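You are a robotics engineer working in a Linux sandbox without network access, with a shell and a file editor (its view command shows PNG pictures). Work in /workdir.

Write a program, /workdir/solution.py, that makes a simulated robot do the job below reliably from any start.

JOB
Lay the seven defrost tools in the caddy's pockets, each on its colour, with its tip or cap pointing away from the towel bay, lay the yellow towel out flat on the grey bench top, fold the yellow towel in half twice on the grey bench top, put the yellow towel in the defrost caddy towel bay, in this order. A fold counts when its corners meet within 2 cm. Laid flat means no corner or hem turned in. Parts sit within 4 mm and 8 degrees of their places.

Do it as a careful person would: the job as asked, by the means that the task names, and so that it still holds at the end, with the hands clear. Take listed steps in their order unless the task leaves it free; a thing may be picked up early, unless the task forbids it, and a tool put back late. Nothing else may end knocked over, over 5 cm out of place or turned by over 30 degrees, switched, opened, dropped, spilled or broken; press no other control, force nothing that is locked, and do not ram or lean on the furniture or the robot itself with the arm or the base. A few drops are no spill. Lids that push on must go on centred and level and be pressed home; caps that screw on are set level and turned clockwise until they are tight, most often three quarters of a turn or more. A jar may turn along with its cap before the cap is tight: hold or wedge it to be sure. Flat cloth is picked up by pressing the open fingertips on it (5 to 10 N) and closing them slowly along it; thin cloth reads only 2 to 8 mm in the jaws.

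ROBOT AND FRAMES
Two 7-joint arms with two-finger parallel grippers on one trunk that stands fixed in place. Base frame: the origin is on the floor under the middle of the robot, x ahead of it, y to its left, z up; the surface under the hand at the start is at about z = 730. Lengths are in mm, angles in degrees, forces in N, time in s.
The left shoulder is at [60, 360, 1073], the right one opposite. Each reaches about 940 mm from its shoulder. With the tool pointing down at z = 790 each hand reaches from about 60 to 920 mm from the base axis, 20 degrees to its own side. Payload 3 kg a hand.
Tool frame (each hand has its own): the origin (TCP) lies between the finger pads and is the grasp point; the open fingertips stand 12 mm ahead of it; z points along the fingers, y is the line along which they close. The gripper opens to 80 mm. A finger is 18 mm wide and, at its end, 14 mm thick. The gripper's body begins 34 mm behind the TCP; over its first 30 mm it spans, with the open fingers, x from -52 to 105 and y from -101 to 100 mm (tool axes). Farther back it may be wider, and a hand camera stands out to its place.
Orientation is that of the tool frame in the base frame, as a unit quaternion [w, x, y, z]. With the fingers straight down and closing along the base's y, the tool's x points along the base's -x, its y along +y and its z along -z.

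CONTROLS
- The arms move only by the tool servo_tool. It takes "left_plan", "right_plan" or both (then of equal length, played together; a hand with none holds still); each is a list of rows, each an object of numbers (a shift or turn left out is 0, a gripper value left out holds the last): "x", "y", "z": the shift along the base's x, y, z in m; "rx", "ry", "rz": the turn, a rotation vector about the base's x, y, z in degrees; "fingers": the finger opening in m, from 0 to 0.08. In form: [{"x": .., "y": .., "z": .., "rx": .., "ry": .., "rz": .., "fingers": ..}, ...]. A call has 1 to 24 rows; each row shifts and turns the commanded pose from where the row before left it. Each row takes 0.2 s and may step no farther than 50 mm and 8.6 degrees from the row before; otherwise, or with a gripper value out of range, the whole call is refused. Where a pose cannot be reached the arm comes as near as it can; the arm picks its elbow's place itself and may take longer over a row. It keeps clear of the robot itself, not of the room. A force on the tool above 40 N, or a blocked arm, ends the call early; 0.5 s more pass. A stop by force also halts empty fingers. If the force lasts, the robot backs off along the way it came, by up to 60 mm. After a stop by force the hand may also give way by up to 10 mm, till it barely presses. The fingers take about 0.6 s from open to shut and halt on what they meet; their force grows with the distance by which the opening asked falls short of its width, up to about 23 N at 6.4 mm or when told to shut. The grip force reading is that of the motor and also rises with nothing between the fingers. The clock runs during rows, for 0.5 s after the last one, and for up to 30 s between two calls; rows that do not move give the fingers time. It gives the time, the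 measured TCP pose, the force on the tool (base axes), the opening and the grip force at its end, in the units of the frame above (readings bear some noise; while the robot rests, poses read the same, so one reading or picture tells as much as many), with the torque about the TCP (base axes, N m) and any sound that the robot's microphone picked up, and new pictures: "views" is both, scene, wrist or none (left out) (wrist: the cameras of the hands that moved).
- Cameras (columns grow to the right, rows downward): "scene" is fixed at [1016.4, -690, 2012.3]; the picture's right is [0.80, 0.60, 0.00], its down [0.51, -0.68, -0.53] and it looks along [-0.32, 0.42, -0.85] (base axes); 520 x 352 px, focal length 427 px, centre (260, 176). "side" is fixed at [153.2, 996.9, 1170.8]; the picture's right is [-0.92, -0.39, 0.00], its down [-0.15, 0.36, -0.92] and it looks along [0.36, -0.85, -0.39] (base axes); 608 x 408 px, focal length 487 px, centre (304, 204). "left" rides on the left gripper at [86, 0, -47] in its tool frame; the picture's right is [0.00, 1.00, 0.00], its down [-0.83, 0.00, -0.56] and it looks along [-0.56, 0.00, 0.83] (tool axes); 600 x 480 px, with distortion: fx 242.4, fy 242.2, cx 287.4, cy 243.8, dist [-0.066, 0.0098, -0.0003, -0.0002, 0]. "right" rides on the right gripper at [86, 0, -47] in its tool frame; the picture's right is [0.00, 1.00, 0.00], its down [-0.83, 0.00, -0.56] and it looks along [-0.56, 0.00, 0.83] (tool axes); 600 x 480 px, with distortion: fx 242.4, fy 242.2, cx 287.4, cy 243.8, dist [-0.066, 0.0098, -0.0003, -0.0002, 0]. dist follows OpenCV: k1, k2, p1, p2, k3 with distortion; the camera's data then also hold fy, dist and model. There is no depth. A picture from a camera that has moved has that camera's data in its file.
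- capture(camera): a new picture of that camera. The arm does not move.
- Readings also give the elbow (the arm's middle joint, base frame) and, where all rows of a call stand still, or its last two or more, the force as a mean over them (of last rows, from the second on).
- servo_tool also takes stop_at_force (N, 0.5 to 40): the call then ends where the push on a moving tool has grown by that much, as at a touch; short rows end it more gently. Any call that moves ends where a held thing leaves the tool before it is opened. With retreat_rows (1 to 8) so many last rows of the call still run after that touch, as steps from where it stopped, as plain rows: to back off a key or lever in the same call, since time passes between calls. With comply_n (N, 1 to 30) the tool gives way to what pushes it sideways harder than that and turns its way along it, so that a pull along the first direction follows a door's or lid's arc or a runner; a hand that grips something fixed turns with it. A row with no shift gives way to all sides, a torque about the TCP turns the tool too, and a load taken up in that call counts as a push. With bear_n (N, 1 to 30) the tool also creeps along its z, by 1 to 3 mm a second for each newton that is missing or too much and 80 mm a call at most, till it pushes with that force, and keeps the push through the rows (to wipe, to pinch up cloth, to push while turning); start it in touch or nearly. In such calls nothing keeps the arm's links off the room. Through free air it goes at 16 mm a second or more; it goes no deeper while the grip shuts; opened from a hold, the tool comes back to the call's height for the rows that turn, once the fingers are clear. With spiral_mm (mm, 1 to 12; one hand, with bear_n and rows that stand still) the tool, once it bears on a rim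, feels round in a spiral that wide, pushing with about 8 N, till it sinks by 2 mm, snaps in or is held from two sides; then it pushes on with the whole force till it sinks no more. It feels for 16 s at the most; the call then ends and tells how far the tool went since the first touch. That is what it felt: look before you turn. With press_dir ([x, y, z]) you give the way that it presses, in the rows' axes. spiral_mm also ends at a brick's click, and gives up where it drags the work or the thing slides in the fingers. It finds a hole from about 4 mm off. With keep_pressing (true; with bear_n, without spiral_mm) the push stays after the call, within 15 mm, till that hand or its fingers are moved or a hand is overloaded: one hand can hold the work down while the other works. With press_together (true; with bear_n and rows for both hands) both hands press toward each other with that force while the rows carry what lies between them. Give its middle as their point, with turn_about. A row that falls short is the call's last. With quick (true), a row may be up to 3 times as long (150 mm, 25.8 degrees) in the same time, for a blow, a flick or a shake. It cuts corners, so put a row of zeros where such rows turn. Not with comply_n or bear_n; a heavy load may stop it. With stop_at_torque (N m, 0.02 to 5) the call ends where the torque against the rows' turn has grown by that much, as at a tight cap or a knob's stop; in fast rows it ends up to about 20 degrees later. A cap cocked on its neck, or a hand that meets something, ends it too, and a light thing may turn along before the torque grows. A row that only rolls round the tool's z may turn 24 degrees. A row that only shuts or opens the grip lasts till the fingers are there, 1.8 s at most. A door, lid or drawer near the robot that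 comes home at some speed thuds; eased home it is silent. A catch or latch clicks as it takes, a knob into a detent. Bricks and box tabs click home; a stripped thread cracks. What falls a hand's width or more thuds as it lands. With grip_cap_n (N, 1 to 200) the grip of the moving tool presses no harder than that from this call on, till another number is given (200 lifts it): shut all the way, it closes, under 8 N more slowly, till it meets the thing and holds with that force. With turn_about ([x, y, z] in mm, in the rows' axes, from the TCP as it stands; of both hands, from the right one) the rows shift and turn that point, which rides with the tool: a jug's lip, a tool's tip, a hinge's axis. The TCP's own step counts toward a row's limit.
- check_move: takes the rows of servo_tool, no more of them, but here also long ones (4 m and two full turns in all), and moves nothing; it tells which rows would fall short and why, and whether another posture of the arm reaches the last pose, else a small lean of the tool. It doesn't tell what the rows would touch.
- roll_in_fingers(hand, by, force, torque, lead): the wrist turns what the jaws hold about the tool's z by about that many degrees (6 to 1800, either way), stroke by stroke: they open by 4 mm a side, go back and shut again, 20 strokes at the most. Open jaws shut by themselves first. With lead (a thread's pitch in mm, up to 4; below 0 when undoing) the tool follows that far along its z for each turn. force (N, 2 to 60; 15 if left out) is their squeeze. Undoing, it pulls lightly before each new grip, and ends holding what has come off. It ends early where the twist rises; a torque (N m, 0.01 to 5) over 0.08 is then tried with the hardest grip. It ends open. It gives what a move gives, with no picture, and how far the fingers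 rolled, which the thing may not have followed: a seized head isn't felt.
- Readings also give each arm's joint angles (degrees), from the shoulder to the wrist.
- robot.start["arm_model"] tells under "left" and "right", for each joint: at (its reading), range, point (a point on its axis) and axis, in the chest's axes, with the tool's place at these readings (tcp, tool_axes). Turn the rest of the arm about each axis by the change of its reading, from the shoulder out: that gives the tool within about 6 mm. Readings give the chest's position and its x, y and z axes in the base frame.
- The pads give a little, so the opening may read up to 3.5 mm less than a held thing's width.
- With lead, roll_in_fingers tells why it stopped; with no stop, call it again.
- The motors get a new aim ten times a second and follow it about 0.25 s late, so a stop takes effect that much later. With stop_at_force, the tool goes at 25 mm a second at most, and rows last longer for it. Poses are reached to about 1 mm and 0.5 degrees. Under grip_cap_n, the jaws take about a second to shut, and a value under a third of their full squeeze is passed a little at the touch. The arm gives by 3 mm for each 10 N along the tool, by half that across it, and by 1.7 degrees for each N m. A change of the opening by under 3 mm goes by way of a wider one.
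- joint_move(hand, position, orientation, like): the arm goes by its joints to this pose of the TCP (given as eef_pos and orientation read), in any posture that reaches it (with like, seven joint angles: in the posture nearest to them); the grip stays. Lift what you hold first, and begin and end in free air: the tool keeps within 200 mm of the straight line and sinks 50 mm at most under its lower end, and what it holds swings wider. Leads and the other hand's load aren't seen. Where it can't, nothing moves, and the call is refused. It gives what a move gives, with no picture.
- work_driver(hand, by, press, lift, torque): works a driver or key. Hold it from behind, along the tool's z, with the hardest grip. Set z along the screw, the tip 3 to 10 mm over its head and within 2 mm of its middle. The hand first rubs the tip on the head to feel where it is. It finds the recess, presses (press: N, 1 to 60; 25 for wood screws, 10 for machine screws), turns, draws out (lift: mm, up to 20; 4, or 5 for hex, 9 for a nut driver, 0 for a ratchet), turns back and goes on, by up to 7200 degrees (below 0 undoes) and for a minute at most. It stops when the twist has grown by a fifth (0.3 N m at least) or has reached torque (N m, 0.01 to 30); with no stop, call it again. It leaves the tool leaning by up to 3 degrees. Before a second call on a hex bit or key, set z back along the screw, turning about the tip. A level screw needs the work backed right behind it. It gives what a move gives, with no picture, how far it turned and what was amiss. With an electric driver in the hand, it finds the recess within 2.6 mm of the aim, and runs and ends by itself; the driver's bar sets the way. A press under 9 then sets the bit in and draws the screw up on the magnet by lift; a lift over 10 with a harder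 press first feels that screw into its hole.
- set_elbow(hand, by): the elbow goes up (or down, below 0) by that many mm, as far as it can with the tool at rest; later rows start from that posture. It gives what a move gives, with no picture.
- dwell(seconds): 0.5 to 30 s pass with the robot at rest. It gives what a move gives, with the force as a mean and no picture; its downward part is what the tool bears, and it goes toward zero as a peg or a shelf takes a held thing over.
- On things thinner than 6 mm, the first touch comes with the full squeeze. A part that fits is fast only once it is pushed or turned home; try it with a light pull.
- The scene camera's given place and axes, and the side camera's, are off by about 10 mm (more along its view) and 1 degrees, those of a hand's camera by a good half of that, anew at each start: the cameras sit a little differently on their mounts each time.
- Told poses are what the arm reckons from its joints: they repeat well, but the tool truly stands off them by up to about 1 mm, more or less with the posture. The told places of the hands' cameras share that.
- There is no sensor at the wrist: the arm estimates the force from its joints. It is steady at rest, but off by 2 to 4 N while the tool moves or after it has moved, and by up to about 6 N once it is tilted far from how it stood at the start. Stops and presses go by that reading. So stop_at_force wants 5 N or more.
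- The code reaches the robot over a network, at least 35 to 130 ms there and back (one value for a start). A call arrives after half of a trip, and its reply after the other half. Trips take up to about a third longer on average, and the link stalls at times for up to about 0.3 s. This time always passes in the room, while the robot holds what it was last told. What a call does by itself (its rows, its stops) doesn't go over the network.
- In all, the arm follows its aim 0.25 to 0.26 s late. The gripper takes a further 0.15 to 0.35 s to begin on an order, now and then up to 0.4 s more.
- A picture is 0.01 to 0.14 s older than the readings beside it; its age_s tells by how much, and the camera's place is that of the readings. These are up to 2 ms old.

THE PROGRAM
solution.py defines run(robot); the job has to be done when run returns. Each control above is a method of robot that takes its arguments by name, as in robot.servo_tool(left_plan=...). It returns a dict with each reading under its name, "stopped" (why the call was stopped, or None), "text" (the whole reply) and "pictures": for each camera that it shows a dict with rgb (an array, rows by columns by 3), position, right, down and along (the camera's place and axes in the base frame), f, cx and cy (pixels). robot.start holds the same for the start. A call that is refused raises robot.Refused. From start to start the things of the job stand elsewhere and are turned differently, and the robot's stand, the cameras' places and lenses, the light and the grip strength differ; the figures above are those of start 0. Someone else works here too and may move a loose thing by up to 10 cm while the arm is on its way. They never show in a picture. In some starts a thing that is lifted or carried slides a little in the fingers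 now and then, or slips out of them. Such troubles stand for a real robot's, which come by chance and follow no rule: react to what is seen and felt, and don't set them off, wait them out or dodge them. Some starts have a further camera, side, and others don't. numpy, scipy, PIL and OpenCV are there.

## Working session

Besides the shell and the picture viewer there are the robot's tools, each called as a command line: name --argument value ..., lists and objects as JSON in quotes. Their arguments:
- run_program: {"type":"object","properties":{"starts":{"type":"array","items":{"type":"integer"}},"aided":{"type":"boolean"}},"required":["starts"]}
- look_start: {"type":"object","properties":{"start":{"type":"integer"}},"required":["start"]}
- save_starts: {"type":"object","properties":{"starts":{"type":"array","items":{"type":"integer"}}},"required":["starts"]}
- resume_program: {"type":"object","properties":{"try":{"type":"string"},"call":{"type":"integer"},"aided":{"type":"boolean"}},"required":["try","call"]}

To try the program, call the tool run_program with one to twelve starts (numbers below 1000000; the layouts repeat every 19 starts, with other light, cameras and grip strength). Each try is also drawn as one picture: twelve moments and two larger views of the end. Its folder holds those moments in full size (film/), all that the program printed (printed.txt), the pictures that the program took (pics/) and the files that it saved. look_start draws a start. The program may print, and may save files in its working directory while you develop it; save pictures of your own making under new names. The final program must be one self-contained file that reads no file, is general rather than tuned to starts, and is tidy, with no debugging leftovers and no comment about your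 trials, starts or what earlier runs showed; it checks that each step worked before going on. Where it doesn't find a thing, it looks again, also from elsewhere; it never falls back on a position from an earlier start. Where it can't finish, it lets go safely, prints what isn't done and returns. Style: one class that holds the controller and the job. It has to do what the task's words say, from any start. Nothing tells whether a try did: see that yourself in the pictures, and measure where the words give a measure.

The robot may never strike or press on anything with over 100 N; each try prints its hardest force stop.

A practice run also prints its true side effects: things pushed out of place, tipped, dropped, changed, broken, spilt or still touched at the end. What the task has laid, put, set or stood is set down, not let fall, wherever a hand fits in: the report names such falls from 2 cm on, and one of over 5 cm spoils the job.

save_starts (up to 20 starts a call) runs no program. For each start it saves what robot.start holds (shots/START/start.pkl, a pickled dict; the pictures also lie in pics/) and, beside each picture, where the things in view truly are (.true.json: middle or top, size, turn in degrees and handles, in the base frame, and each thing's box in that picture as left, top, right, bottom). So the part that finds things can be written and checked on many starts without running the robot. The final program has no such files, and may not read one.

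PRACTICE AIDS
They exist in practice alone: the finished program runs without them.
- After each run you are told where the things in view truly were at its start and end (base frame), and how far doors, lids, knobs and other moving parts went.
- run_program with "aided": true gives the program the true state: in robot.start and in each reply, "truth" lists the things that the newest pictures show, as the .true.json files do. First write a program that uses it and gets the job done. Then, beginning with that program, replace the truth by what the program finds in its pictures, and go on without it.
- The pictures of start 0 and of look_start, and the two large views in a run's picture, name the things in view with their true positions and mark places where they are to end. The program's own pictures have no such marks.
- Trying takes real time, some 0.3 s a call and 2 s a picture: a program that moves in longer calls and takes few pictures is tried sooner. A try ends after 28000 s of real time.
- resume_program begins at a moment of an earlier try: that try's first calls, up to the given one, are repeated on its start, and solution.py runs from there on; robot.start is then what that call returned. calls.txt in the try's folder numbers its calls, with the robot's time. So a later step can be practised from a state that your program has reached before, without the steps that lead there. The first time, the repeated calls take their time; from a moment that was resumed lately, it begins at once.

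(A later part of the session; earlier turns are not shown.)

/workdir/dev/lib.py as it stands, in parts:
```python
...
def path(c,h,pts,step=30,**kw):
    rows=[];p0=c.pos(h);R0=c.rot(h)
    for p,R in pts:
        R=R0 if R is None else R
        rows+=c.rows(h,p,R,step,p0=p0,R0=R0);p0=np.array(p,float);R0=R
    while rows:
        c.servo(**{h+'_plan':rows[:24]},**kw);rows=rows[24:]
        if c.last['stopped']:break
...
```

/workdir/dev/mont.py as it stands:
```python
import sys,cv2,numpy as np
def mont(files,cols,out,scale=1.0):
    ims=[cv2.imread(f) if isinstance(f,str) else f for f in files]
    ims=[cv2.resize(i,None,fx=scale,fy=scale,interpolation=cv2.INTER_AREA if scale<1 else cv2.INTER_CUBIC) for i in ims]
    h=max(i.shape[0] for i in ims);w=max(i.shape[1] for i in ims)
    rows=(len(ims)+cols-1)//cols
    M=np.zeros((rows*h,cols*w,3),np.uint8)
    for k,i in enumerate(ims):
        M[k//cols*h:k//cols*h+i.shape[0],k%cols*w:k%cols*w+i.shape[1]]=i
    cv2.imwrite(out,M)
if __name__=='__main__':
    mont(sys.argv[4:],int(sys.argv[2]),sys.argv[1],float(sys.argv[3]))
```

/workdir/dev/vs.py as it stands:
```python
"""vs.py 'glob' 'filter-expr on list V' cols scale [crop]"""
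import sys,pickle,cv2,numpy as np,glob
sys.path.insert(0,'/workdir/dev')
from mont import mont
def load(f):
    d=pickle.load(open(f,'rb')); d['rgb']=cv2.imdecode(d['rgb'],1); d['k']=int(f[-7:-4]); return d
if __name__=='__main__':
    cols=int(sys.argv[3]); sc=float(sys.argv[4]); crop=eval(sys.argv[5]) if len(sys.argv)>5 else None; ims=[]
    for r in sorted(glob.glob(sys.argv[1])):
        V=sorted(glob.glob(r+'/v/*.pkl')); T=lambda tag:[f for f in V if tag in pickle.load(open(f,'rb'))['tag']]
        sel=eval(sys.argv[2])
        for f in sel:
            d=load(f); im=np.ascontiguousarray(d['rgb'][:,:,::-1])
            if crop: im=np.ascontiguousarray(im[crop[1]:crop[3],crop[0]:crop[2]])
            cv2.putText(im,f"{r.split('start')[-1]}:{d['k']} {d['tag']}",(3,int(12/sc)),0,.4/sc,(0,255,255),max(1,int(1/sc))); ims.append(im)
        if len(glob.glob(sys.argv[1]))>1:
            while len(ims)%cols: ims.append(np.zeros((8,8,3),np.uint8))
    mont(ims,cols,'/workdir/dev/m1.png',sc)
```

run_program --starts '[57,58,60,61,62,64,66,68,69,71,72,74]' --aided true

```text
start 57: the program ran to its end; ended at 1385 s after 681 calls; force stops 2, the hardest at 40 N; side effects: none; picture: runs/031_start57/film.png
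truly, at the start (base frame, mm): frost scraper middle [599.0, 486.0, 748.0], turned -26.0 degrees; seal brush middle [326.0, 401.0, 739.0], turned 167.0 degrees; de-icer spray middle [448.0, 415.0, 749.0], turned 0.0 degrees; drain bung middle [347.0, 532.0, 741.0], turned 14.0 degrees; door wedge middle [517.0, 375.0, 750.0], turned 163.0 degrees; probe thermometer middle [678.0, 415.0, 748.0], turned 0.0 degrees; seal wax stick middle [502.0, 492.0, 748.0], turned 165.0 degrees; yellow towel middle [744.0, -425.0, 758.0], its own corners [[692.0, -335.0, 736.0], [745.0, -450.0, 733.0], [787.0, -548.0, 733.0], [691.0, -367.0, 760.0]], 19% lying open; grey bench top top [725.0, -275.0, 730.0], turned -90.0 degrees; defrost caddy towel bay top [463.0, 170.0, 734.0], turned -90.0 degrees; defrost caddy middle [535.0, 170.0, 742.0], turned -90.0 degrees; tool board middle [535.0, 415.0, 734.0], turned -90.0 degrees; leaflet middle [843.0, 114.0, 863.0], turned -90.0 degrees
truly, at the end (base frame, mm): frost scraper middle [635.0, 277.0, 756.0], turned -90.0 degrees; seal brush middle [634.0, 230.0, 761.0], turned -90.0 degrees; de-icer spray middle [635.0, 186.0, 757.0], turned -90.0 degrees; drain bung middle [668.0, 140.0, 757.0], turned -92.0 degrees; door wedge middle [601.0, 143.0, 758.0], turned -90.0 degrees; probe thermometer middle [636.0, 101.0, 756.0], turned -90.0 degrees; seal wax stick middle [636.0, 56.0, 756.0], turned -90.0 degrees; yellow towel middle [458.0, 169.0, 750.0], its own corners [[527.0, 263.0, 755.0], [521.0, 258.0, 747.0], [529.0, 256.0, 737.0], [517.0, 256.0, 761.0]], 23% lying open; grey bench top top [725.0, -275.0, 730.0], turned -90.0 degrees; defrost caddy towel bay top [463.0, 170.0, 734.0], turned -90.0 degrees; tool board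 middle [535.0, 415.0, 734.0], turned -90.0 degrees; defrost caddy middle [535.0, 171.0, 742.0], turned -90.0 degrees

start 58: the program ran to its end; ended at 601 s after 315 calls; force stops 0; side effects: none; picture: runs/031_start58/film.png
truly, at the start (base frame, mm): frost scraper middle [565.0, 415.0, 748.0], turned 0.0 degrees; seal brush middle [334.0, 398.0, 748.0], turned 21.0 degrees; de-icer spray middle [448.0, 415.0, 749.0], turned 0.0 degrees; drain bung middle [637.0, 568.0, 741.0], turned -31.0 degrees; door wedge middle [625.0, 370.0, 750.0], turned 0.0 degrees; probe thermometer middle [678.0, 415.0, 748.0], turned 0.0 degrees; seal wax stick middle [504.0, 529.0, 740.0], turned 100.0 degrees; yellow towel middle [694.0, -406.0, 755.0], its own corners [[592.0, -375.0, 739.0], [704.0, -418.0, 733.0], [794.0, -495.0, 733.0], [617.0, -382.0, 749.0]], 22% lying open; grey bench top top [725.0, -275.0, 730.0], turned -90.0 degrees; defrost caddy towel bay top [463.0, 170.0, 734.0], turned -90.0 degrees; defrost caddy middle [535.0, 170.0, 742.0], turned -90.0 degrees; tool board middle [535.0, 415.0, 734.0], turned -90.0 degrees; leaflet middle [883.0, 149.0, 863.0], turned -101.0 degrees
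truly, at the end (base frame, mm): frost scraper middle [635.0, 276.0, 756.0], turned -90.0 degrees; seal brush middle [634.0, 229.0, 761.0], turned -91.0 degrees; de-icer spray middle [634.0, 184.0, 757.0], turned -90.0 degrees; drain bung middle [666.0, 139.0, 757.0], turned -90.0 degrees; door wedge middle [598.0, 142.0, 758.0], turned -90.0 degrees; probe thermometer middle [635.0, 100.0, 756.0], turned -90.0 degrees; seal wax stick middle [634.0, 54.0, 756.0], turned -90.0 degrees; yellow towel middle [462.0, 170.0, 751.0], its own corners [[524.0, 272.0, 756.0], [519.0, 264.0, 746.0], [520.0, 262.0, 739.0], [522.0, 257.0, 759.0]], 22% lying open; grey bench top top [725.0, -275.0, 730.0], turned -90.0 degrees; defrost caddy towel bay top [463.0, 169.0, 734.0], turned -90.0 degrees; tool board middle [535.0, 415.0, 734.0], turned -90.0 degrees; defrost caddy middle [535.0, 169.0, 742.0], turned -90.0 degrees

start 60: the program ran to its end; ended at 980 s after 520 calls; force stops 3, the hardest at 40 N; side effects: none; picture: runs/031_start60/film.png
truly, at the start (base frame, mm): frost scraper middle [665.0, 415.0, 748.0], turned 0.0 degrees; seal brush middle [488.0, 460.0, 753.0], turned -112.0 degrees; de-icer spray middle [583.0, 536.0, 745.0], turned 7.0 degrees; drain bung middle [745.0, 564.0, 741.0], turned -163.0 degrees; door wedge middle [684.0, 539.0, 742.0], turned -11.0 degrees; probe thermometer middle [778.0, 415.0, 748.0], turned 0.0 degrees; seal wax stick middle [565.0, 396.0, 748.0], turned -84.0 degrees; yellow towel middle [786.0, -356.0, 759.0], its own corners [[733.0, -265.0, 736.0], [789.0, -380.0, 733.0], [832.0, -476.0, 733.0], [734.0, -309.0, 770.0]], 20% lying open; grey bench top top [825.0, -275.0, 730.0], turned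 -90.0 degrees; defrost caddy towel bay top [563.0, 170.0, 734.0], turned -90.0 degrees; tool board middle [635.0, 415.0, 734.0], turned -90.0 degrees; defrost caddy middle [635.0, 170.0, 742.0], turned -90.0 degrees
truly, at the end (base frame, mm): frost scraper middle [734.0, 278.0, 756.0], turned -89.0 degrees; seal brush middle [736.0, 231.0, 761.0], turned -90.0 degrees; de-icer spray middle [734.0, 187.0, 757.0], turned -89.0 degrees; drain bung middle [768.0, 144.0, 757.0], turned -90.0 degrees; door wedge middle [699.0, 144.0, 758.0], turned -90.0 degrees; probe thermometer middle [737.0, 102.0, 756.0], turned -89.0 degrees; seal wax stick middle [735.0, 56.0, 756.0], turned -89.0 degrees; yellow towel middle [560.0, 170.0, 750.0], its own corners [[623.0, 261.0, 754.0], [622.0, 253.0, 737.0], [616.0, 260.0, 742.0], [615.0, 276.0, 747.0]], 24% lying open; grey bench top top [825.0, -275.0, 730.0], turned -90.0 degrees; defrost caddy towel bay top [563.0, 171.0, 734.0], turned -90.0 degrees; tool board middle [635.0, 415.0, 734.0], turned -90.0 degrees

start 61: the program ran to its end; ended at 852 s after 439 calls; force stops 0; side effects: none; picture: runs/031_start61/film.png
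truly, at the start (base frame, mm): frost scraper middle [665.0, 406.0, 748.0], turned 1.0 degrees; seal brush middle [485.0, 459.0, 753.0], turned -88.0 degrees; de-icer spray middle [560.0, 580.0, 741.0], turned 36.0 degrees; drain bung middle [724.0, 447.0, 749.0], turned 1.0 degrees; door wedge middle [450.0, 405.0, 747.0], turned 141.0 degrees; probe thermometer middle [778.0, 407.0, 748.0], turned 1.0 degrees; seal wax stick middle [603.0, 405.0, 748.0], turned 1.0 degrees; yellow towel middle [850.0, -343.0, 758.0], its own corners [[813.0, -245.0, 736.0], [851.0, -369.0, 733.0], [877.0, -471.0, 734.0], [804.0, -284.0, 762.0]], 19% lying open; grey bench top top [825.0, -275.0, 730.0], turned -90.0 degrees; defrost caddy towel bay top [563.0, 170.0, 734.0], turned -90.0 degrees; defrost caddy middle [635.0, 170.0, 742.0], turned -90.0 degrees; tool board middle [635.0, 406.0, 734.0], turned -89.0 degrees
truly, at the end (base frame, mm): frost scraper middle [735.0, 276.0, 756.0], turned -90.0 degrees; seal brush middle [735.0, 230.0, 761.0], turned -90.0 degrees; de-icer spray middle [734.0, 185.0, 757.0], turned -90.0 degrees; drain bung middle [768.0, 141.0, 757.0], turned -90.0 degrees; door wedge middle [699.0, 143.0, 758.0], turned -90.0 degrees; probe thermometer middle [736.0, 100.0, 756.0], turned -90.0 degrees; seal wax stick middle [734.0, 56.0, 756.0], turned -90.0 degrees; yellow towel middle [561.0, 168.0, 753.0], its own corners [[613.0, 250.0, 737.0], [623.0, 257.0, 756.0], [630.0, 267.0, 748.0], [612.0, 255.0, 742.0]], 22% lying open; grey bench top top [825.0, -275.0, 730.0], turned -90.0 degrees; defrost caddy towel bay top [563.0, 170.0, 734.0], turned -90.0 degrees; tool board middle [635.0, 406.0, 734.0], turned -89.0 degrees

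start 62: the program ran to its end; ended at 921 s after 468 calls; force stops 10, the hardest at 40 N; side effects: none; picture: runs/031_start62/film.png
truly, at the start (base frame, mm): frost scraper middle [600.0, 390.0, 748.0], turned -163.0 degrees; seal brush middle [340.0, 407.0, 750.0], turned -41.0 degrees; de-icer spray middle [425.0, 493.0, 748.0], turned 3.0 degrees; drain bung middle [658.0, 543.0, 741.0], turned 93.0 degrees; door wedge middle [497.0, 380.0, 750.0], turned -17.0 degrees; probe thermometer middle [676.0, 413.0, 748.0], turned 1.0 degrees; seal wax stick middle [542.0, 564.0, 740.0], turned -69.0 degrees; yellow towel middle [633.0, -341.0, 757.0], its own corners [[545.0, -287.0, 736.0], [641.0, -359.0, 733.0], [712.0, -449.0, 733.0], [561.0, -300.0, 748.0]], 21% lying open; grey bench top top [725.0, -275.0, 730.0], turned -90.0 degrees; defrost caddy towel bay top [463.0, 170.0, 734.0], turned -90.0 degrees; defrost caddy middle [535.0, 170.0, 742.0], turned -90.0 degrees; tool board middle [533.0, 411.0, 734.0], turned -89.0 degrees; leaflet middle [862.0, 194.0, 863.0], turned -96.0 degrees
truly, at the end (base frame, mm): frost scraper middle [635.0, 277.0, 756.0], turned -90.0 degrees; seal brush middle [634.0, 231.0, 761.0], turned -91.0 degrees; de-icer spray middle [636.0, 187.0, 757.0], turned -90.0 degrees; drain bung middle [668.0, 142.0, 757.0], turned -90.0 degrees; door wedge middle [599.0, 144.0, 758.0], turned -90.0 degrees; probe thermometer middle [634.0, 101.0, 756.0], turned -90.0 degrees; seal wax stick middle [635.0, 56.0, 756.0], turned -91.0 degrees; yellow towel middle [462.0, 169.0, 752.0], its own corners [[528.0, 247.0, 737.0], [530.0, 258.0, 759.0], [520.0, 275.0, 744.0], [517.0, 258.0, 741.0]], 24%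 lying open; grey bench top top [725.0, -275.0, 730.0], turned -90.0 degrees; defrost caddy towel bay top [463.0, 171.0, 734.0], turned -90.0 degrees; tool board middle [533.0, 411.0, 734.0], turned -89.0 degrees; defrost caddy middle [535.0, 171.0, 742.0], turned -90.0 degrees

start 64: the program ran to its end; ended at 602 s after 343 calls; force stops 0; side effects: none; picture: runs/031_start64/film.png
truly, at the start (base frame, mm): frost scraper middle [521.0, 335.0, 748.0], turned -177.0 degrees; seal brush middle [393.0, 513.0, 745.0], turned -85.0 degrees; de-icer spray middle [594.0, 539.0, 741.0], turned -47.0 degrees; drain bung middle [289.0, 369.0, 745.0], turned 106.0 degrees; door wedge middle [336.0, 295.0, 750.0], turned -117.0 degrees; probe thermometer middle [628.0, 365.0, 748.0], turned 0.0 degrees; seal wax stick middle [404.0, 361.0, 748.0], turned -105.0 degrees; yellow towel middle [686.0, -401.0, 758.0], its own corners [[587.0, -367.0, 736.0], [700.0, -411.0, 733.0], [789.0, -485.0, 733.0], [613.0, -383.0, 753.0]], 21% lying open; grey bench top top [675.0, -325.0, 730.0], turned -90.0 degrees; defrost caddy towel bay top [413.0, 120.0, 734.0], turned -90.0 degrees; tool board middle [485.0, 365.0, 734.0], turned -90.0 degrees; leaflet middle [833.0, 93.0, 863.0], turned -101.0 degrees; defrost caddy middle [485.0, 120.0, 742.0], turned -90.0 degrees
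truly, at the end (base frame, mm): frost scraper middle [584.0, 226.0, 756.0], turned -88.0 degrees; seal brush middle [585.0, 181.0, 761.0], turned -90.0 degrees; de-icer spray middle [585.0, 135.0, 757.0], turned -90.0 degrees; drain bung middle [612.0, 91.0, 761.0], turned -90.0 degrees; door wedge middle [549.0, 93.0, 758.0], turned -90.0 degrees; probe thermometer middle [586.0, 50.0, 756.0], turned -90.0 degrees; seal wax stick middle [584.0, 5.0, 756.0], turned -89.0 degrees; yellow towel middle [410.0, 118.0, 752.0], its own corners [[479.0, 213.0, 747.0], [480.0, 193.0, 744.0], [491.0, 191.0, 737.0], [479.0, 204.0, 757.0]], 23% lying open; grey bench top top [675.0, -325.0, 730.0], turned -90.0 degrees; defrost caddy towel bay top [413.0, 120.0, 734.0], turned -90.0 degrees; tool board middle [485.0, 365.0, 734.0], turned -90.0 degrees

start 66: the program ran to its end; ended at 686 s after 364 calls; force stops 3, the hardest at 40 N; side effects: none; picture: runs/031_start66/film.png
truly, at the start (base frame, mm): frost scraper middle [613.0, 471.0, 748.0], turned -3.0 degrees; seal brush middle [580.0, 626.0, 745.0], turned 118.0 degrees; de-icer spray middle [445.0, 479.0, 749.0], turned -35.0 degrees; drain bung middle [443.0, 604.0, 741.0], turned 157.0 degrees; door wedge middle [679.0, 449.0, 750.0], turned -138.0 degrees; probe thermometer middle [742.0, 433.0, 748.0], turned 169.0 degrees; seal wax stick middle [701.0, 593.0, 740.0], turned -108.0 degrees; yellow towel middle [806.0, -319.0, 758.0], its own corners [[748.0, -231.0, 736.0], [811.0, -344.0, 733.0], [863.0, -434.0, 733.0], [748.0, -268.0, 758.0]], 19% lying open; grey bench top top [775.0, -225.0, 730.0], turned -90.0 degrees; defrost caddy towel bay top [513.0, 220.0, 734.0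], turned -90.0 degrees; defrost caddy middle [585.0, 220.0, 742.0], turned -90.0 degrees; tool board middle [583.0, 472.0, 734.0], turned -93.0 degrees
truly, at the end (base frame, mm): frost scraper middle [685.0, 326.0, 756.0], turned -90.0 degrees; seal brush middle [686.0, 279.0, 761.0], turned -90.0 degrees; de-icer spray middle [684.0, 234.0, 757.0], turned -90.0 degrees; drain bung middle [718.0, 190.0, 757.0], turned -90.0 degrees; door wedge middle [649.0, 189.0, 758.0], turned -89.0 degrees; probe thermometer middle [686.0, 148.0, 756.0], turned -89.0 degrees; seal wax stick middle [684.0, 105.0, 756.0], turned -90.0 degrees; yellow towel middle [516.0, 222.0, 750.0], its own corners [[590.0, 307.0, 758.0], [586.0, 307.0, 737.0], [582.0, 309.0, 743.0], [585.0, 323.0, 748.0]], 24% lying open; grey bench top top [775.0, -225.0, 730.0], turned -90.0 degrees; defrost caddy towel bay top [513.0, 219.0, 734.0], turned -90.0 degrees; tool board middle [583.0, 472.0, 734.0], turned -93.0 degrees; defrost caddy middle [585.0, 219.0, 742.0], turned -90.0 degrees

start 68: the program ran to its end; ended at 927 s after 486 calls; force stops 1, the hardest at 40 N; side effects: none; picture: runs/031_start68/film.png
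truly, at the start (base frame, mm): frost scraper middle [665.0, 415.0, 748.0], turned 0.0 degrees; seal brush middle [447.0, 418.0, 750.0], turned 37.0 degrees; de-icer spray middle [580.0, 412.0, 749.0], turned -31.0 degrees; drain bung middle [702.0, 589.0, 741.0], turned 153.0 degrees; door wedge middle [728.0, 397.0, 750.0], turned -6.0 degrees; probe thermometer middle [782.0, 509.0, 746.0], turned -19.0 degrees; seal wax stick middle [527.0, 509.0, 743.0], turned -96.0 degrees; yellow towel middle [753.0, -400.0, 757.0], its own corners [[673.0, -333.0, 736.0], [757.0, -418.0, 733.0], [820.0, -514.0, 733.0], [695.0, -365.0, 763.0]], 21% lying open; grey bench top top [825.0, -275.0, 730.0], turned -90.0 degrees; defrost caddy towel bay top [563.0, 170.0, 734.0], turned -90.0 degrees
truly, at the end (base frame, mm): frost scraper middle [735.0, 277.0, 756.0], turned -90.0 degrees; seal brush middle [735.0, 229.0, 761.0], turned -90.0 degrees; de-icer spray middle [734.0, 185.0, 757.0], turned -90.0 degrees; drain bung middle [768.0, 141.0, 757.0], turned -90.0 degrees; door wedge middle [698.0, 142.0, 758.0], turned -88.0 degrees; probe thermometer middle [734.0, 100.0, 756.0], turned -90.0 degrees; seal wax stick middle [734.0, 56.0, 756.0], turned -91.0 degrees; yellow towel middle [566.0, 167.0, 751.0], its own corners [[637.0, 244.0, 740.0], [641.0, 245.0, 761.0], [641.0, 258.0, 754.0], [633.0, 248.0, 744.0]], 23% lying open; grey bench top top [825.0, -275.0, 730.0], turned -90.0 degrees; defrost caddy towel bay top [563.0, 170.0, 734.0], turned -90.0 degrees; tool board middle [635.0, 416.0, 734.0], turned -90.0 degrees

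start 69: the program ran to its end; ended at 1298 s after 627 calls; force stops 2, the hardest at 40 N; side effects: none; picture: runs/031_start69/film.png
truly, at the start (base frame, mm): frost scraper middle [515.0, 365.0, 748.0], turned 0.0 degrees; seal brush middle [305.0, 377.0, 752.0], turned -54.0 degrees; de-icer spray middle [398.0, 365.0, 749.0], turned 0.0 degrees; drain bung middle [624.0, 488.0, 741.0], turned -102.0 degrees; door wedge middle [463.0, 488.0, 742.0], turned -19.0 degrees; probe thermometer middle [628.0, 365.0, 748.0], turned 0.0 degrees; seal wax stick middle [564.0, 315.0, 748.0], turned -4.0 degrees; yellow towel middle [619.0, -425.0, 756.0], its own corners [[542.0, -353.0, 736.0], [623.0, -442.0, 733.0], [680.0, -541.0, 733.0], [560.0, -383.0, 758.0]], 21% lying open; grey bench top top [675.0, -325.0, 730.0], turned -90.0 degrees; defrost caddy towel bay top [413.0, 120.0, 734.0], turned -90.0 degrees; leaflet middle [826.0, 127.0, 863.0], turned -82.0 degrees; defrost caddy middle [485.0, 120.0, 742.0], turned -90.0 degrees; tool board middle [485.0, 365.0, 734.0], turned -90.0 degrees
truly, at the end (base frame, mm): frost scraper middle [585.0, 226.0, 756.0], turned -90.0 degrees; seal brush middle [585.0, 178.0, 761.0], turned -90.0 degrees; de-icer spray middle [584.0, 134.0, 757.0], turned -90.0 degrees; drain bung middle [617.0, 89.0, 757.0], turned -90.0 degrees; door wedge middle [548.0, 91.0, 758.0], turned -90.0 degrees; probe thermometer middle [586.0, 48.0, 756.0], turned -90.0 degrees; seal wax stick middle [583.0, 4.0, 756.0], turned -89.0 degrees; yellow towel middle [410.0, 121.0, 750.0], its own corners [[484.0, 201.0, 756.0], [491.0, 191.0, 737.0], [481.0, 204.0, 742.0], [481.0, 214.0, 748.0]], 23% lying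 open; grey bench top top [675.0, -325.0, 730.0], turned -90.0 degrees; defrost caddy towel bay top [413.0, 119.0, 734.0], turned -90.0 degrees; tool board middle [485.0, 365.0, 734.0], turned -90.0 degrees

start 71: the program ran to its end; ended at 1060 s after 544 calls; force stops 0; side effects: none; picture: runs/031_start71/film.png
truly, at the start (base frame, mm): frost scraper middle [592.0, 561.0, 740.0], turned 80.0 degrees; seal brush middle [323.0, 454.0, 739.0], turned -9.0 degrees; de-icer spray middle [425.0, 446.0, 749.0], turned 6.0 degrees; drain bung middle [594.0, 480.0, 749.0], turned 92.0 degrees; door wedge middle [518.0, 450.0, 750.0], turned 103.0 degrees; probe thermometer middle [678.0, 415.0, 748.0], turned 0.0 degrees; seal wax stick middle [522.0, 344.0, 748.0], turned 111.0 degrees; yellow towel middle [626.0, -360.0, 759.0], its own corners [[562.0, -278.0, 736.0], [634.0, -383.0, 733.0], [691.0, -468.0, 733.0], [564.0, -316.0, 760.0]], 19% lying open; grey bench top top [725.0, -275.0, 730.0], turned -90.0 degrees; defrost caddy towel bay top [463.0, 170.0, 734.0], turned -90.0 degrees; defrost caddy middle [535.0, 170.0, 742.0], turned -90.0 degrees; tool board middle [535.0, 415.0, 734.0], turned -90.0 degrees; leaflet middle [864.0, 146.0, 863.0], turned -102.0 degrees
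truly, at the end (base frame, mm): frost scraper middle [636.0, 276.0, 756.0], turned -90.0 degrees; seal brush middle [635.0, 231.0, 761.0], turned -90.0 degrees; de-icer spray middle [635.0, 185.0, 757.0], turned -90.0 degrees; drain bung middle [668.0, 141.0, 757.0], turned -90.0 degrees; door wedge middle [599.0, 141.0, 758.0], turned -88.0 degrees; probe thermometer middle [636.0, 99.0, 756.0], turned -89.0 degrees; seal wax stick middle [635.0, 55.0, 756.0], turned -90.0 degrees; yellow towel middle [460.0, 166.0, 751.0], its own corners [[536.0, 268.0, 746.0], [528.0, 241.0, 743.0], [532.0, 236.0, 737.0], [539.0, 242.0, 760.0]], 24% lying open; grey bench top top [725.0, -275.0, 730.0], turned -90.0 degrees; defrost caddy towel bay top [463.0, 170.0, 734.0], turned -90.0 degrees; tool board middle [535.0, 415.0, 734.0], turned -90.0 degrees; defrost caddy middle [535.0, 169.0, 742.0], turned -90.0 degrees

start 72: the program ran to its end; ended at 792 s after 420 calls; force stops 1, the hardest at 40 N; side effects: none; picture: runs/031_start72/film.png
truly, at the start (base frame, mm): frost scraper middle [665.0, 415.0, 748.0], turned -4.0 degrees; seal brush middle [496.0, 427.0, 753.0], turned -4.0 degrees; de-icer spray middle [450.0, 423.0, 745.0], turned 173.0 degrees; drain bung middle [599.0, 434.0, 749.0], turned -13.0 degrees; door wedge middle [721.0, 366.0, 750.0], turned -4.0 degrees; probe thermometer middle [661.0, 585.0, 740.0], turned 119.0 degrees; seal wax stick middle [793.0, 517.0, 744.0], turned 177.0 degrees; yellow towel middle [785.0, -393.0, 758.0], its own corners [[714.0, -317.0, 736.0], [793.0, -416.0, 733.0], [859.0, -498.0, 733.0], [722.0, -353.0, 762.0]], 19% lying open; grey bench top top [825.0, -275.0, 730.0], turned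 -90.0 degrees; defrost caddy towel bay top [563.0, 170.0, 734.0], turned -90.0 degrees; defrost caddy middle [635.0, 170.0, 742.0], turned -90.0 degrees; tool board middle [635.0, 417.0, 734.0], turned -94.0 degrees; leaflet middle [965.0, 126.0, 863.0], turned -94.0 degrees
truly, at the end (base frame, mm): frost scraper middle [734.0, 276.0, 756.0], turned -91.0 degrees; seal brush middle [734.0, 229.0, 761.0], turned -89.0 degrees; de-icer spray middle [734.0, 184.0, 757.0], turned -90.0 degrees; drain bung middle [769.0, 139.0, 757.0], turned -90.0 degrees; door wedge middle [699.0, 142.0, 758.0], turned -90.0 degrees; probe thermometer middle [735.0, 99.0, 756.0], turned -90.0 degrees; seal wax stick middle [735.0, 55.0, 756.0], turned -88.0 degrees; yellow towel middle [563.0, 171.0, 750.0], its own corners [[630.0, 264.0, 753.0], [627.0, 258.0, 747.0], [634.0, 254.0, 743.0], [621.0, 259.0, 759.0]], 22% lying open; grey bench top top [825.0, -275.0, 730.0], turned -90.0 degrees; defrost caddy towel bay top [563.0, 169.0, 734.0], turned -90.0 degrees; tool board middle [635.0, 417.0, 734.0], turned -94.0 degrees

start 74: the program ran to its end; ended at 673 s after 362 calls; force stops 0; side effects: none; picture: runs/031_start74/film.png
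truly, at the start (base frame, mm): frost scraper middle [615.0, 365.0, 748.0], turned 0.0 degrees; seal brush middle [429.0, 402.0, 753.0], turned 6.0 degrees; de-icer spray middle [493.0, 392.0, 749.0], turned 174.0 degrees; drain bung middle [569.0, 476.0, 740.0], turned -18.0 degrees; door wedge middle [737.0, 524.0, 742.0], turned -180.0 degrees; probe thermometer middle [726.0, 449.0, 746.0], turned 110.0 degrees; seal wax stick middle [381.0, 373.0, 740.0], turned 177.0 degrees; yellow towel middle [798.0, -447.0, 757.0], its own corners [[706.0, -404.0, 735.0], [810.0, -463.0, 733.0], [891.0, -542.0, 733.0], [721.0, -422.0, 752.0]], 21% lying open; grey bench top top [775.0, -325.0, 730.0], turned -90.0 degrees; defrost caddy towel bay top [513.0, 120.0, 734.0], turned -90.0 degrees; defrost caddy middle [585.0, 120.0, 742.0], turned -90.0 degrees; tool board middle [585.0, 365.0, 734.0], turned -90.0 degrees; leaflet middle [932.0, 175.0, 863.0], turned -79.0 degrees
truly, at the end (base frame, mm): frost scraper middle [684.0, 227.0, 756.0], turned -90.0 degrees; seal brush middle [686.0, 181.0, 761.0], turned -91.0 degrees; de-icer spray middle [684.0, 139.0, 757.0], turned -90.0 degrees; drain bung middle [718.0, 91.0, 757.0], turned -90.0 degrees; door wedge middle [648.0, 94.0, 758.0], turned -90.0 degrees; probe thermometer middle [684.0, 52.0, 756.0], turned -90.0 degrees; seal wax stick middle [684.0, 6.0, 756.0], turned -90.0 degrees; yellow towel middle [509.0, 120.0, 752.0], its own corners [[562.0, 225.0, 750.0], [555.0, 212.0, 744.0], [545.0, 209.0, 737.0], [566.0, 211.0, 761.0]], 23% lying open; grey bench top top [775.0, -325.0, 730.0], turned -90.0 degrees; defrost caddy towel bay top [513.0, 121.0, 734.0], turned -90.0 degrees; tool board middle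 [585.0, 365.0, 734.0], turned -90.0 degrees
```

```bash
cd /workdir; for r in runs/031_*; do echo "== $r"; grep -E "FOLD|CHECK|With the|While|Not done|packed|Giving" $r/log.txt | sed 's/array//g; s/np\.//g; s/  */ /g' | cut -c1-200; done
```

```text
== runs/031_start57
With the drain bung: it is not where it was seen.
[57 c204 t0 r665] CHECK [('door wedge', True, 'ok [-0.7 -0.2 0.7] dy 0 p -0 r -1 T0', ([2.5, 2. , 0. ]), 0.0)]
[66 c302 t0 r1797] FOLD1 [408.6 150.2] fault 7 yaw 0 gap 2 [[-2, -1, 17], [-1, 1, 9]] 
[67 c313 t0 r1878] FOLD1 [408. 149.8] fault 13 yaw 3 gap 3 [[-3, -1, 17], [2, 2, 7]] 
[69 c326 t0 r2019] FOLD2 [210.1 166. ] fault 19 yaw 0 gap 34 [[1, -1, 9], [8, 1, 15], [20, -27, 21]] 
[70 c340 t0 r2121] FOLD2 [208.6 166.9] fault 20 yaw 2 gap 34 [[1, -1, 8], [8, 0, 14], [21, -27, 22]] 
With the towel: the left hand did not get to its place.
[81 c460 t0 r3266] FOLD1 [406.5 149.8] fault 10 yaw -0 gap 7 [[-4, -6, 17], [-5, -3, 15]] 
[82 c471 t0 r3330] FOLD1 [405.2 150.2] fault 15 yaw 1 gap 9 [[-5, -7, 17], [4, -4, 7]] 
[84 c484 t0 r3392] FOLD2 [205.6 152.6] fault 18 yaw 2 gap 40 [[-1, -6, 12], [5, -9, 17], [6, -40, 27]] 
[85 c498 t0 r3466] FOLD2 [204. 153.] fault 17 yaw 2 gap 38 [[-1, -6, 11], [4, -8, 16], [8, -37, 26]] 
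With the towel: the left hand did not get to its place.
[98 c641 t0 r4792] FOLD1 [408.5 149.4] fault 10 yaw 2 gap 9 [[-4, -3, 18], [8, 5, 3]] 
[100 c656 t0 r4918] FOLD2 [199.7 151.7] fault 9 yaw 1 gap 16 [[2, -3, 10], [9, 4, 18], [-3, -6, 27]] 
[101 c671 t0 r5070] FOLD2 bay [204. 148.] fault 24 yaw -1 gap 12 [[-8, 2, 10], [-2, 7, 18], [-12, 0, 24]] [-10. 0.]
[105 c680 t0 r5092] CHECK [('door wedge', True, 'ok [-0.5 -0.3 0.6] dy 0 p -0 r -1 T0', ([2.5, 2. , 0. ]), 0.0)]
The tools and the towel are packed.
== runs/031_start58
With the de-icer spray: it slipped from the fingers.
[51 c176 t0 r562] CHECK []
[60 c275 t0 r1717] FOLD1 [411.4 152.1] fault 12 yaw 1 gap 13 [[6, -12, 16], [8, -2, 3]] 
[62 c290 t0 r1877] FOLD2 [201.9 159.1] fault 13 yaw -1 gap 20 [[11, -12, 7], [20, -2, 17], [12, -13, 20]] 
[63 c305 t0 r2060] FOLD2 bay [205.7 146. ] fault 25 yaw 4 gap 15 [[-1, 2, 7], [4, 10, 17], [2, -5, 20]] [-7. 4.]
[67 c314 t0 r2080] CHECK [('frost scraper', False_, 'ok [ 1.5 -2. 4.5] dy 1 p 3 r 1 T0', ([0.5, 0.3, 0. ]), 0.0)]
Not done: the frost scraper is not in its pocket.
== runs/031_start60
With the seal brush: stopped in row 3 (left hand): the held thing left the tool; the commanded pose is now the measured one.
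[51 c176 t0 r524] CHECK [('drain bung', True, 'ok [-0.5 1. 1. ] dy 0 p -0 r -0 T0', ([2.5, 2. , 0. ]), 0.0), ('probe thermometer', True, 'ok [-0.3 1.2 1. ] dy -1 p -0 r -0 T0', ([2.5, 2.4, 0. ]), 1.0)
While laying the towel out: stopped in row 7 (left hand): the held thing left the tool; the commanded pose is now the measured one.
While laying the towel out: the towel could not be pinched.
[71 c484 t0 r3439] FOLD1 [404.2 152. ] fault 8 yaw 1 gap 4 [[-4, -1, 12], [-2, 4, 15]] 
[73 c497 t0 r3505] FOLD2 [207.9 153.5] fault 9 yaw 2 gap 18 [[-2, -1, 6], [0, 10, 11], [4, -8, 22]] 
[74 c511 t0 r3612] FOLD2 bay [212.1 150.9] fault 19 yaw 3 gap 24 [[-6, 7, 5], [-7, 23, 10], [1, 8, 17]] [-9. 3.]
[78 c519 t0 r3628] CHECK [('drain bung', True, 'ok [-0.3 1.2 0.7] dy 0 p -1 r -0 T0', ([2.5, 2. , 0. ]), 0.0), ('probe thermometer', True, 'ok [-0.6 0.9 1.4] dy -1 p -0 r -0 T0', ([2.5, 2.4, 0. ]), 1.
Not done: the frost scraper is not in its pocket.
== runs/031_start61
With the probe thermometer: stopped in row 8 (left hand): the held thing left the tool; the commanded pose is now the measured one.
[64 c239 t0 r796] CHECK []
[78 c403 t0 r2543] FOLD1 [414. 154.] fault 16 yaw 3 gap 2 [[0, -2, 16], [0, 0, 0]] 
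[80 c416 t0 r2666] FOLD2 [207.7 165. ] fault 15 yaw -4 gap 27 [[7, 0, 5], [25, 11, 10], [9, 6, 20]] 
[81 c430 t0 r2868] FOLD2 bay [208.6 144.4] fault 19 yaw 3 gap 24 [[-1, 5, 5], [17, 17, 11], [10, 7, 19]] [1. 3.]
[85 c438 t0 r2885] CHECK []
The tools and the towel are packed.
== runs/031_start62
With the de-icer spray: stopped in row 3 (left hand): the force on the tool passed its limit at 40 N (the readings are from after the stop); the commanded pose is now the measured one.
[49 c167 t0 r505] CHECK []
[69 c430 t0 r2868] FOLD1 [406.5 150. ] fault 6 yaw 1 gap 2 [[-2, -1, 19], [-1, 2, 14]] 
[71 c443 t0 r2986] FOLD2 [207.8 156.2] fault 10 yaw -3 gap 16 [[3, 0, 8], [11, 12, 17], [9, -1, 27]] 
[72 c458 t0 r3120] FOLD2 bay [212.1 154.3] fault 21 yaw -4 gap 29 [[-11, 11, 4], [-8, 28, 7], [2, 11, 22]] [-2. 4.]
[76 c467 t0 r3138] CHECK []
The tools and the towel are packed.
== runs/031_start64
With the de-icer spray: stopped in row 10 (left hand): the held thing left the tool; the commanded pose is now the measured one.
[61 c222 t0 r719] CHECK [('drain bung', True, 'ok [-0.6 1.7 -2.5] dy -0 p 0 r 0 T8', ([-3.5, 0. , 4. ]), 0.0), ('frost scraper', False_, 'ok [0.2 0.5 4.2] dy -1 p 2 r 0 T0', ([-0.5, -0.7, 0. ]), 2.0)]
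[71 c304 t0 r1584] FOLD1 [405.5 147.5] fault 6 yaw -0 gap 4 [[-4, -2, 16], [-2, -1, 12]] 
[73 c317 t0 r1701] FOLD2 [209.2 156.7] fault 14 yaw -4 gap 14 [[-1, -2, 6], [3, 9, 10], [8, -4, 18]] 
[74 c333 t0 r1902] FOLD2 bay [210.9 146.6] fault 20 yaw -3 gap 25 [[-11, 2, 7], [-12, 22, 10], [-12, 13, 20]] [-5. 0.]
[78 c342 t0 r1922] CHECK [('drain bung', False_, 'ok [-0.5 2.1 -1.6] dy -0 p 0 r 0 T8', ([-3.5, 0. , 4. ]), 0.0), ('frost scraper', False_, 'ok [0.8 0.5 4.5] dy -1 p 3 r 0 T0', ([-0.5, -0.7, 0. ]), 2.
Not done: the drain bung is not in its pocket; the frost scraper is not in its pocket.
== runs/031_start66
[47 c161 t0 r470] CHECK [('frost scraper', False_, 'ok [ 1.9 -1.9 4.4] dy 1 p 3 r 1 T0', ([0.5, 0.3, 0. ]), 0.0)]
While laying the towel out: stopped in row 14 (right hand): the held thing left the tool; the commanded pose is now the measured one.
[62 c327 t0 r2139] FOLD1 [409. 150.8] fault 8 yaw -1 gap 6 [[4, -5, 13], [-4, 1, 12]] 
[64 c341 t0 r2226] FOLD2 [209.1 160.8] fault 14 yaw -1 gap 21 [[7, -5, 6], [11, 9, 11], [15, -12, 26]] 
[65 c355 t0 r2362] FOLD2 bay [207.1 154.8] fault 18 yaw -1 gap 17 [[-4, 2, 6], [-1, 16, 11], [4, 0, 21]] [-2. 5.]
[69 c363 t0 r2378] CHECK []
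The tools and the towel are packed.
== runs/031_start68
With the de-icer spray: stopped in row 7 (left hand): the held thing left the tool; the commanded pose is now the measured one.
With the frost scraper: stopped in row 14 (left hand): the held thing left the tool; the commanded pose is now the measured one.
[60 c211 t0 r631] CHECK [('frost scraper', False_, 'ok [ 0.4 -2.1 4.3] dy 2 p 2 r 2 T0', ([0.5, 0.3, 0. ]), 0.0)]
While laying the towel out: stopped in row 21 (right hand): the held thing left the tool; the commanded pose is now the measured one.
[71 c310 t0 r1599] FOLD1 [408.4 151.1] fault 9 yaw -1 gap 10 [[4, -9, 15], [-4, -5, 6]] 
[72 c321 t0 r1671] FOLD1 [405. 151.5] fault 13 yaw 1 gap 9 [[2, -9, 15], [2, -7, 5]] 
[74 c334 t0 r1784] FOLD2 [204. 154.5] fault 18 yaw 1 gap 31 [[6, -9, 7], [14, -5, 14], [9, -30, 19]] 
[75 c349 t0 r1984] FOLD2 bay [189.7 156.5] fault 26 yaw -7 gap 36 [[15, 23, 2], [-7, 12, 2], [23, -8, 12]] [14. 4.]
With the towel: the corners do not meet after fold 2.
While laying the towel out: stopped in row 20 (right hand): the held thing left the tool; the commanded pose is now the measured one.
[86 c447 t0 r2821] FOLD1 [408.3 148.6] fault 9 yaw -1 gap 9 [[4, -8, 15], [-2, -1, 8]] 
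[88 c460 t0 r2938] FOLD2 [208.5 158.5] fault 16 yaw -3 gap 19 [[8, -6, 6], [18, 5, 12], [17, -5, 19]] 
[89 c475 t0 r3092] FOLD2 bay [209.4 146.8] fault 24 yaw -3 gap 15 [[-4, 4, 4], [4, 14, 14], [4, 1, 21]] [ 3. -5.]
[93 c484 t0 r3115] CHECK [('frost scraper', False_, 'ok [ 0.3 -2.2 4.4] dy 2 p 2 r 1 T0', ([0.5, 0.3, 0. ]), 0.0)]
Not done: the frost scraper is not in its pocket.
== runs/031_start69
[47 c162 t0 r464] CHECK [('frost scraper', False_, 'ok [ 0.7 -1.8 4.4] dy 1 p 2 r 1 T0', ([0.5, 0.3, 0. ]), 0.0)]
While laying the towel out: the towel could not be pinched.
While laying the towel out: the towel slipped from the fingers.
While laying the towel out: the towel slipped from the fingers.
[68 c423 t0 r3161] FOLD1 [401.7 149.4] fault 6 yaw 0 gap 6 [[-2, -1, 13], [0, 6, 5]] 
[70 c438 t0 r3261] FOLD2 [199.6 154. ] fault 9 yaw 2 gap 13 [[1, -1, 6], [9, 2, 15], [7, -11, 21]] 
With the towel: the towel does not lie within the bay.
With the towel: the right hand did not get to its place.
[84 c589 t0 r4350] FOLD1 [404.4 150. ] fault 6 yaw 0 gap 4 [[-2, 3, 7], [-2, 3, 15]] 
[86 c602 t0 r4445] FOLD2 [203.1 153. ] fault 9 yaw 1 gap 16 [[-2, 3, 5], [-1, 7, 12], [3, -8, 21]] 
[87 c617 t0 r4602] FOLD2 bay [200.2 151. ] fault 13 yaw -3 gap 25 [[-10, 13, 5], [-10, 23, 11], [-7, 10, 19]] [-7. 2.]
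[91 c626 t0 r4625] CHECK [('frost scraper', False_, 'ok [ 0.9 -2. 4.3] dy 1 p 2 r 1 T0', ([0.5, 0.3, 0. ]), 0.0)]
Not done: the frost scraper is not in its pocket.
== runs/031_start71
With the seal brush: it is not where it was seen.
[58 c215 t0 r666] CHECK [('frost scraper', False_, 'ok [-0.4 -1.1 4.3] dy 1 p 2 r 0 T0', ([ 1.5, -0.7, 0. ]), 0.0)]
[69 c323 t0 r1706] FOLD1 [405. 153.] fault 16 yaw 0 gap 19 [[-1, -9, 16], [-19, -4, 6]] 
[71 c336 t0 r1840] FOLD2 [208.1 163.6] fault 18 yaw 1 gap 23 [[5, -9, 8], [8, 13, 15], [18, -8, 24]] 
With the towel: the towel does not lie within the bay.
[86 c506 t0 r3329] FOLD1 [408.7 151.6] fault 8 yaw 1 gap 8 [[3, -6, 13], [-5, -6, 5]] 
[88 c519 t0 r3392] FOLD2 [211.4 159.1] fault 14 yaw -1 gap 24 [[7, -5, 5], [9, 17, 14], [16, -6, 24]] 
[89 c534 t0 r3505] FOLD2 bay [210.8 145.6] fault 17 yaw -5 gap 32 [[-4, 5, 6], [4, 32, 9], [7, 6, 23]] [-3. 1.]
[93 c543 t0 r3526] CHECK [('frost scraper', False_, 'ok [-0.3 -0.9 4.7] dy 0 p 3 r 0 T0', ([ 1.5, -0.7, 0. ]), 0.0)]
Not done: the frost scraper is not in its pocket.
== runs/031_start72
[47 c161 t0 r468] CHECK [('drain bung', True, 'ok [-1.3 -0.2 0.3] dy -0 p -0 r 0 T0', ([ 3.5, -1. , 0. ]), 0.0), ('frost scraper', False_, 'ok [-0. -2.6 5. ] dy 2 p 3 r 1 T0', ([-0.5, 0.3, 0. ]), -1.0
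[58 c259 t0 r1491] FOLD1 [408.1 149.6] fault 13 yaw 0 gap 10 [[-3, -4, 15], [-9, -4, 5]] 
[60 c272 t0 r1594] FOLD2 [207. 163.4] fault 15 yaw 3 gap 18 [[0, -5, 10], [6, 0, 18], [5, -17, 22]] 
[61 c286 t0 r1760] FOLD2 bay [205. 165.9] fault 31 yaw -14 gap 40 [[-5, 14, 7], [2, 19, 16], [23, -14, 19]] [8. 2.]
With the towel: the corners do not meet after fold 2.
While laying the towel out: stopped in row 23 (right hand): the held thing left the tool; the commanded pose is now the measured one.
[71 c384 t0 r2524] FOLD1 [408. 149.6] fault 10 yaw 3 gap 11 [[-2, -7, 14], [10, 5, 2]] 
[73 c397 t0 r2634] FOLD2 [195. 160.5] fault 12 yaw 3 gap 16 [[3, -7, 7], [16, -4, 15], [2, -10, 21]] 
[74 c411 t0 r2810] FOLD2 bay [201.4 147.6] fault 17 yaw 2 gap 14 [[-7, 4, 4], [-4, 10, 10], [-13, 5, 16]] [-3. 3.]
[78 c419 t0 r2826] CHECK [('drain bung', True, 'ok [-1.6 -0.3 0.3] dy -0 p -0 r 0 T0', ([ 3.5, -1. , 0. ]), 0.0), ('frost scraper', False_, 'ok [ 0.2 -2.6 5. ] dy 2 p 2 r 1 T0', ([-0.5, 0.3, 0. ]), -1
Not done: the frost scraper is not in its pocket.
== runs/031_start74
[60 c213 t0 r721] CHECK []
[70 c326 t0 r2014] FOLD1 [408. 150.] fault 9 yaw 0 gap 6 [[-1, -6, 15], [2, 3, 9]] 
[72 c339 t0 r2110] FOLD2 [205.5 155. ] fault 12 yaw -3 gap 13 [[4, -5, 9], [11, 5, 17], [8, -8, 28]] 
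[73 c353 t0 r2258] FOLD2 bay [208.3 149.9] fault 20 yaw 5 gap 23 [[10, 3, 7], [17, 16, 13], [21, 2, 24]] [-7. 4.]
[77 c361 t0 r2273] CHECK []
The tools and the towel are packed.
```

```bash
cd /workdir; sed -n 1,30p dev/e3.py; for r in runs/01[7-9]* runs/02[0-3]* runs/025* runs/026*; do echo $r $(stat -c '%y' $r/log.txt | cut -c12-19) $(stat -c '%y' $r/v/000.pkl | cut -c12-19) $(stat -c '%w' $r | cut -c12-19) $(tail -1 $r/log.txt | cut -c1-40); done; ls runs/031_start58 runs/031_start58/film; head -5 runs/031_start58/calls.txt
```

```text
from harness import *
ARCH=[(.06,.13),(.2,.29),(.4,.38),(.6,.37),(.8,.26),(.94,.1),(1.,0.)]
class X(Dev):
    def snap(s,tag,*hands):
        s.tag=tag
        for h in hands: s.photograph(h)
        s.robot.capture(camera='scene'); c=np.array(s.tw()[0]); s.say(tag,c.tolist(),[(s.position(h).round().tolist(),s.opening(h)) for h in s.act])
    def grab(s,grips,w,layers,n,roll=0.,keep=0.):
        """grips: hand->(xy,yaw,inward); keep: 1 = inner finger stands still"""
        poses={}
        for h,(xy,yaw,inw) in grips.items():
            p=at(xy,BENCH+TIP+CLOTH*layers+3); R=turn(np.cross(at(inw,0),UP),roll)@down(yaw)
            poses[h]=(p,s.within_reach(h,p,R,most=16.)); s.hop(h,p+40*UP,poses[h][1],clearance=150.,fingers=w)
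        s.follow({h:[(p+16*UP,None)] for h,(p,_) in poses.items()},step=25.)
        s.travel({h:[p] for h,p in poses.items()},step=5.,stop_at_force=8.)
        s.press(grips,n); s.say('  pressed',[(s.position(h),s.force(h)) for h in grips])
        plan={}
        for h,(xy,yaw,inw) in grips.items():
            d=keep*w/4000*inw; plan[h+'_plan']=[{'fingers':w/2000,'x':d[0],'y':d[1]},{'fingers':0.,'x':d[0],'y':d[1]}]
        s.servo(**plan,bear_n=n)
        s.travel({h:[(s.position(h)+14*UP,None)] for h in grips},step=7.,fingers=0.,settle=1)
    def release(s,ways,w=50.):
        s.set_fingers(list(ways),18.)
        s.servo(**{h+'_plan':[{'fingers':w/1000,'x':v[0]*(w-18)/4000,'y':v[1]*(w-18)/4000,'z':.002},{'x':v[0]*(w-18)/4000,'y':v[1]*(w-18)/4000,'z':.002}] for h,v in ways.items()})
        s.travel({h:[(s.position(h)+30*UP,None),(s.position(h)+120*UP,None)] for h in ways},step=40.)
    def arch(s,starts,ends,yaws,low,arch,step=20.):
        s.carry({h:[(at(starts[h]+a*(ends[h]-starts[h]),low+u*np.linalg.norm(ends[h]-starts[h])),down(yaws[h])) for a,u in arch] for h in starts},step=step,settle=1)
    def f1(s,t,a=14.,w=44.,b=44.,sd=28.,pics=True):
        c=s.towel_corners(t); G={}; E={}; s.act=HANDS
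        for i,h in enumerate(HANDS):
runs/017_start1 14:46:33 14:27:33 14:27:24
runs/017_start12 14:52:02 14:27:31 14:27:24
runs/017_start15 14:46:41 14:27:30 14:27:23 truth ([[630, 248, 737], [646, 208
runs/017_start18 14:47:56 14:27:31 14:27:23
runs/017_start4 14:47:53 14:27:32 14:27:24 truth ([[540, 126, 772], [645, 281
runs/017_start7 14:39:58 14:27:31 14:27:23
runs/018_start18 15:18:31 15:14:59 15:03:02 truth ([[629, -8, 742], [642, -27,
runs/019_start18 15:24:50 15:23:11 15:20:45 truth ([[633, 5, 734], [643, -27,
runs/020_start18 15:27:23 15:25:44 15:25:39 truth ([[632, 30, 733], [643, -16,
runs/021_start18 15:29:06 15:28:29 15:28:23 [2 c10 t0 r41] pinched2 [[639, -394, 751
runs/022_start18 15:36:22 15:33:26 15:31:22 [8 c29 t0 r179] let [[627, -2, 737], [61
runs/023_start18 15:40:35 15:37:31 15:37:26 [8 c29 t0 r186] let [[621, 1, 733], [628
runs/025_start18 16:24:34 16:22:12 16:22:08 [2 c22 t0 r145] let [[522, 327, 737], [5
runs/026_start18 16:27:55 16:25:32 16:25:27 [2 c23 t0 r146] let [[497, 317, 737], [5
runs/031_start58:
cal.pkl
calls.txt
film
film.png
log.txt
pics
printed.txt
solution.py
v

runs/031_start58/film:
00_0s.png
01_28s.png
02_56s.png
03_87s.png
04_113s.png
05_143s.png
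06_182s.png
07_232s.png
08_295s.png
09_389s.png
10_487s.png
11_601s.png
1 1.8 s servo_tool
2 3.2 s servo_tool
3 3.3 s capture
4 5.5 s servo_tool
5 5.7 s capture
```

```bash
cd /workdir; python3 - <<'E'
import sys,glob,pickle,cv2,numpy as np
sys.path.insert(0,'dev')
from vs import load
from mont import mont
ims=[]
for s,ks in ((58,(59,61,62)),(62,(68,70,71)),(71,(85,87,88)),(66,(61,63,64))):
    for k in ks:
        d=load('runs/031_start%d/v/%03d.pkl'%(s,k)); im=np.ascontiguousarray(d['rgb'][:,:,::-1]); cv2.putText(im,f"{s}:{k} {d['tag']}",(3,20),0,.6,(0,255,255),1); ims.append(im)
mont(ims,3,'dev/m1.png',1.0)
E
```

```text
(no output)
```

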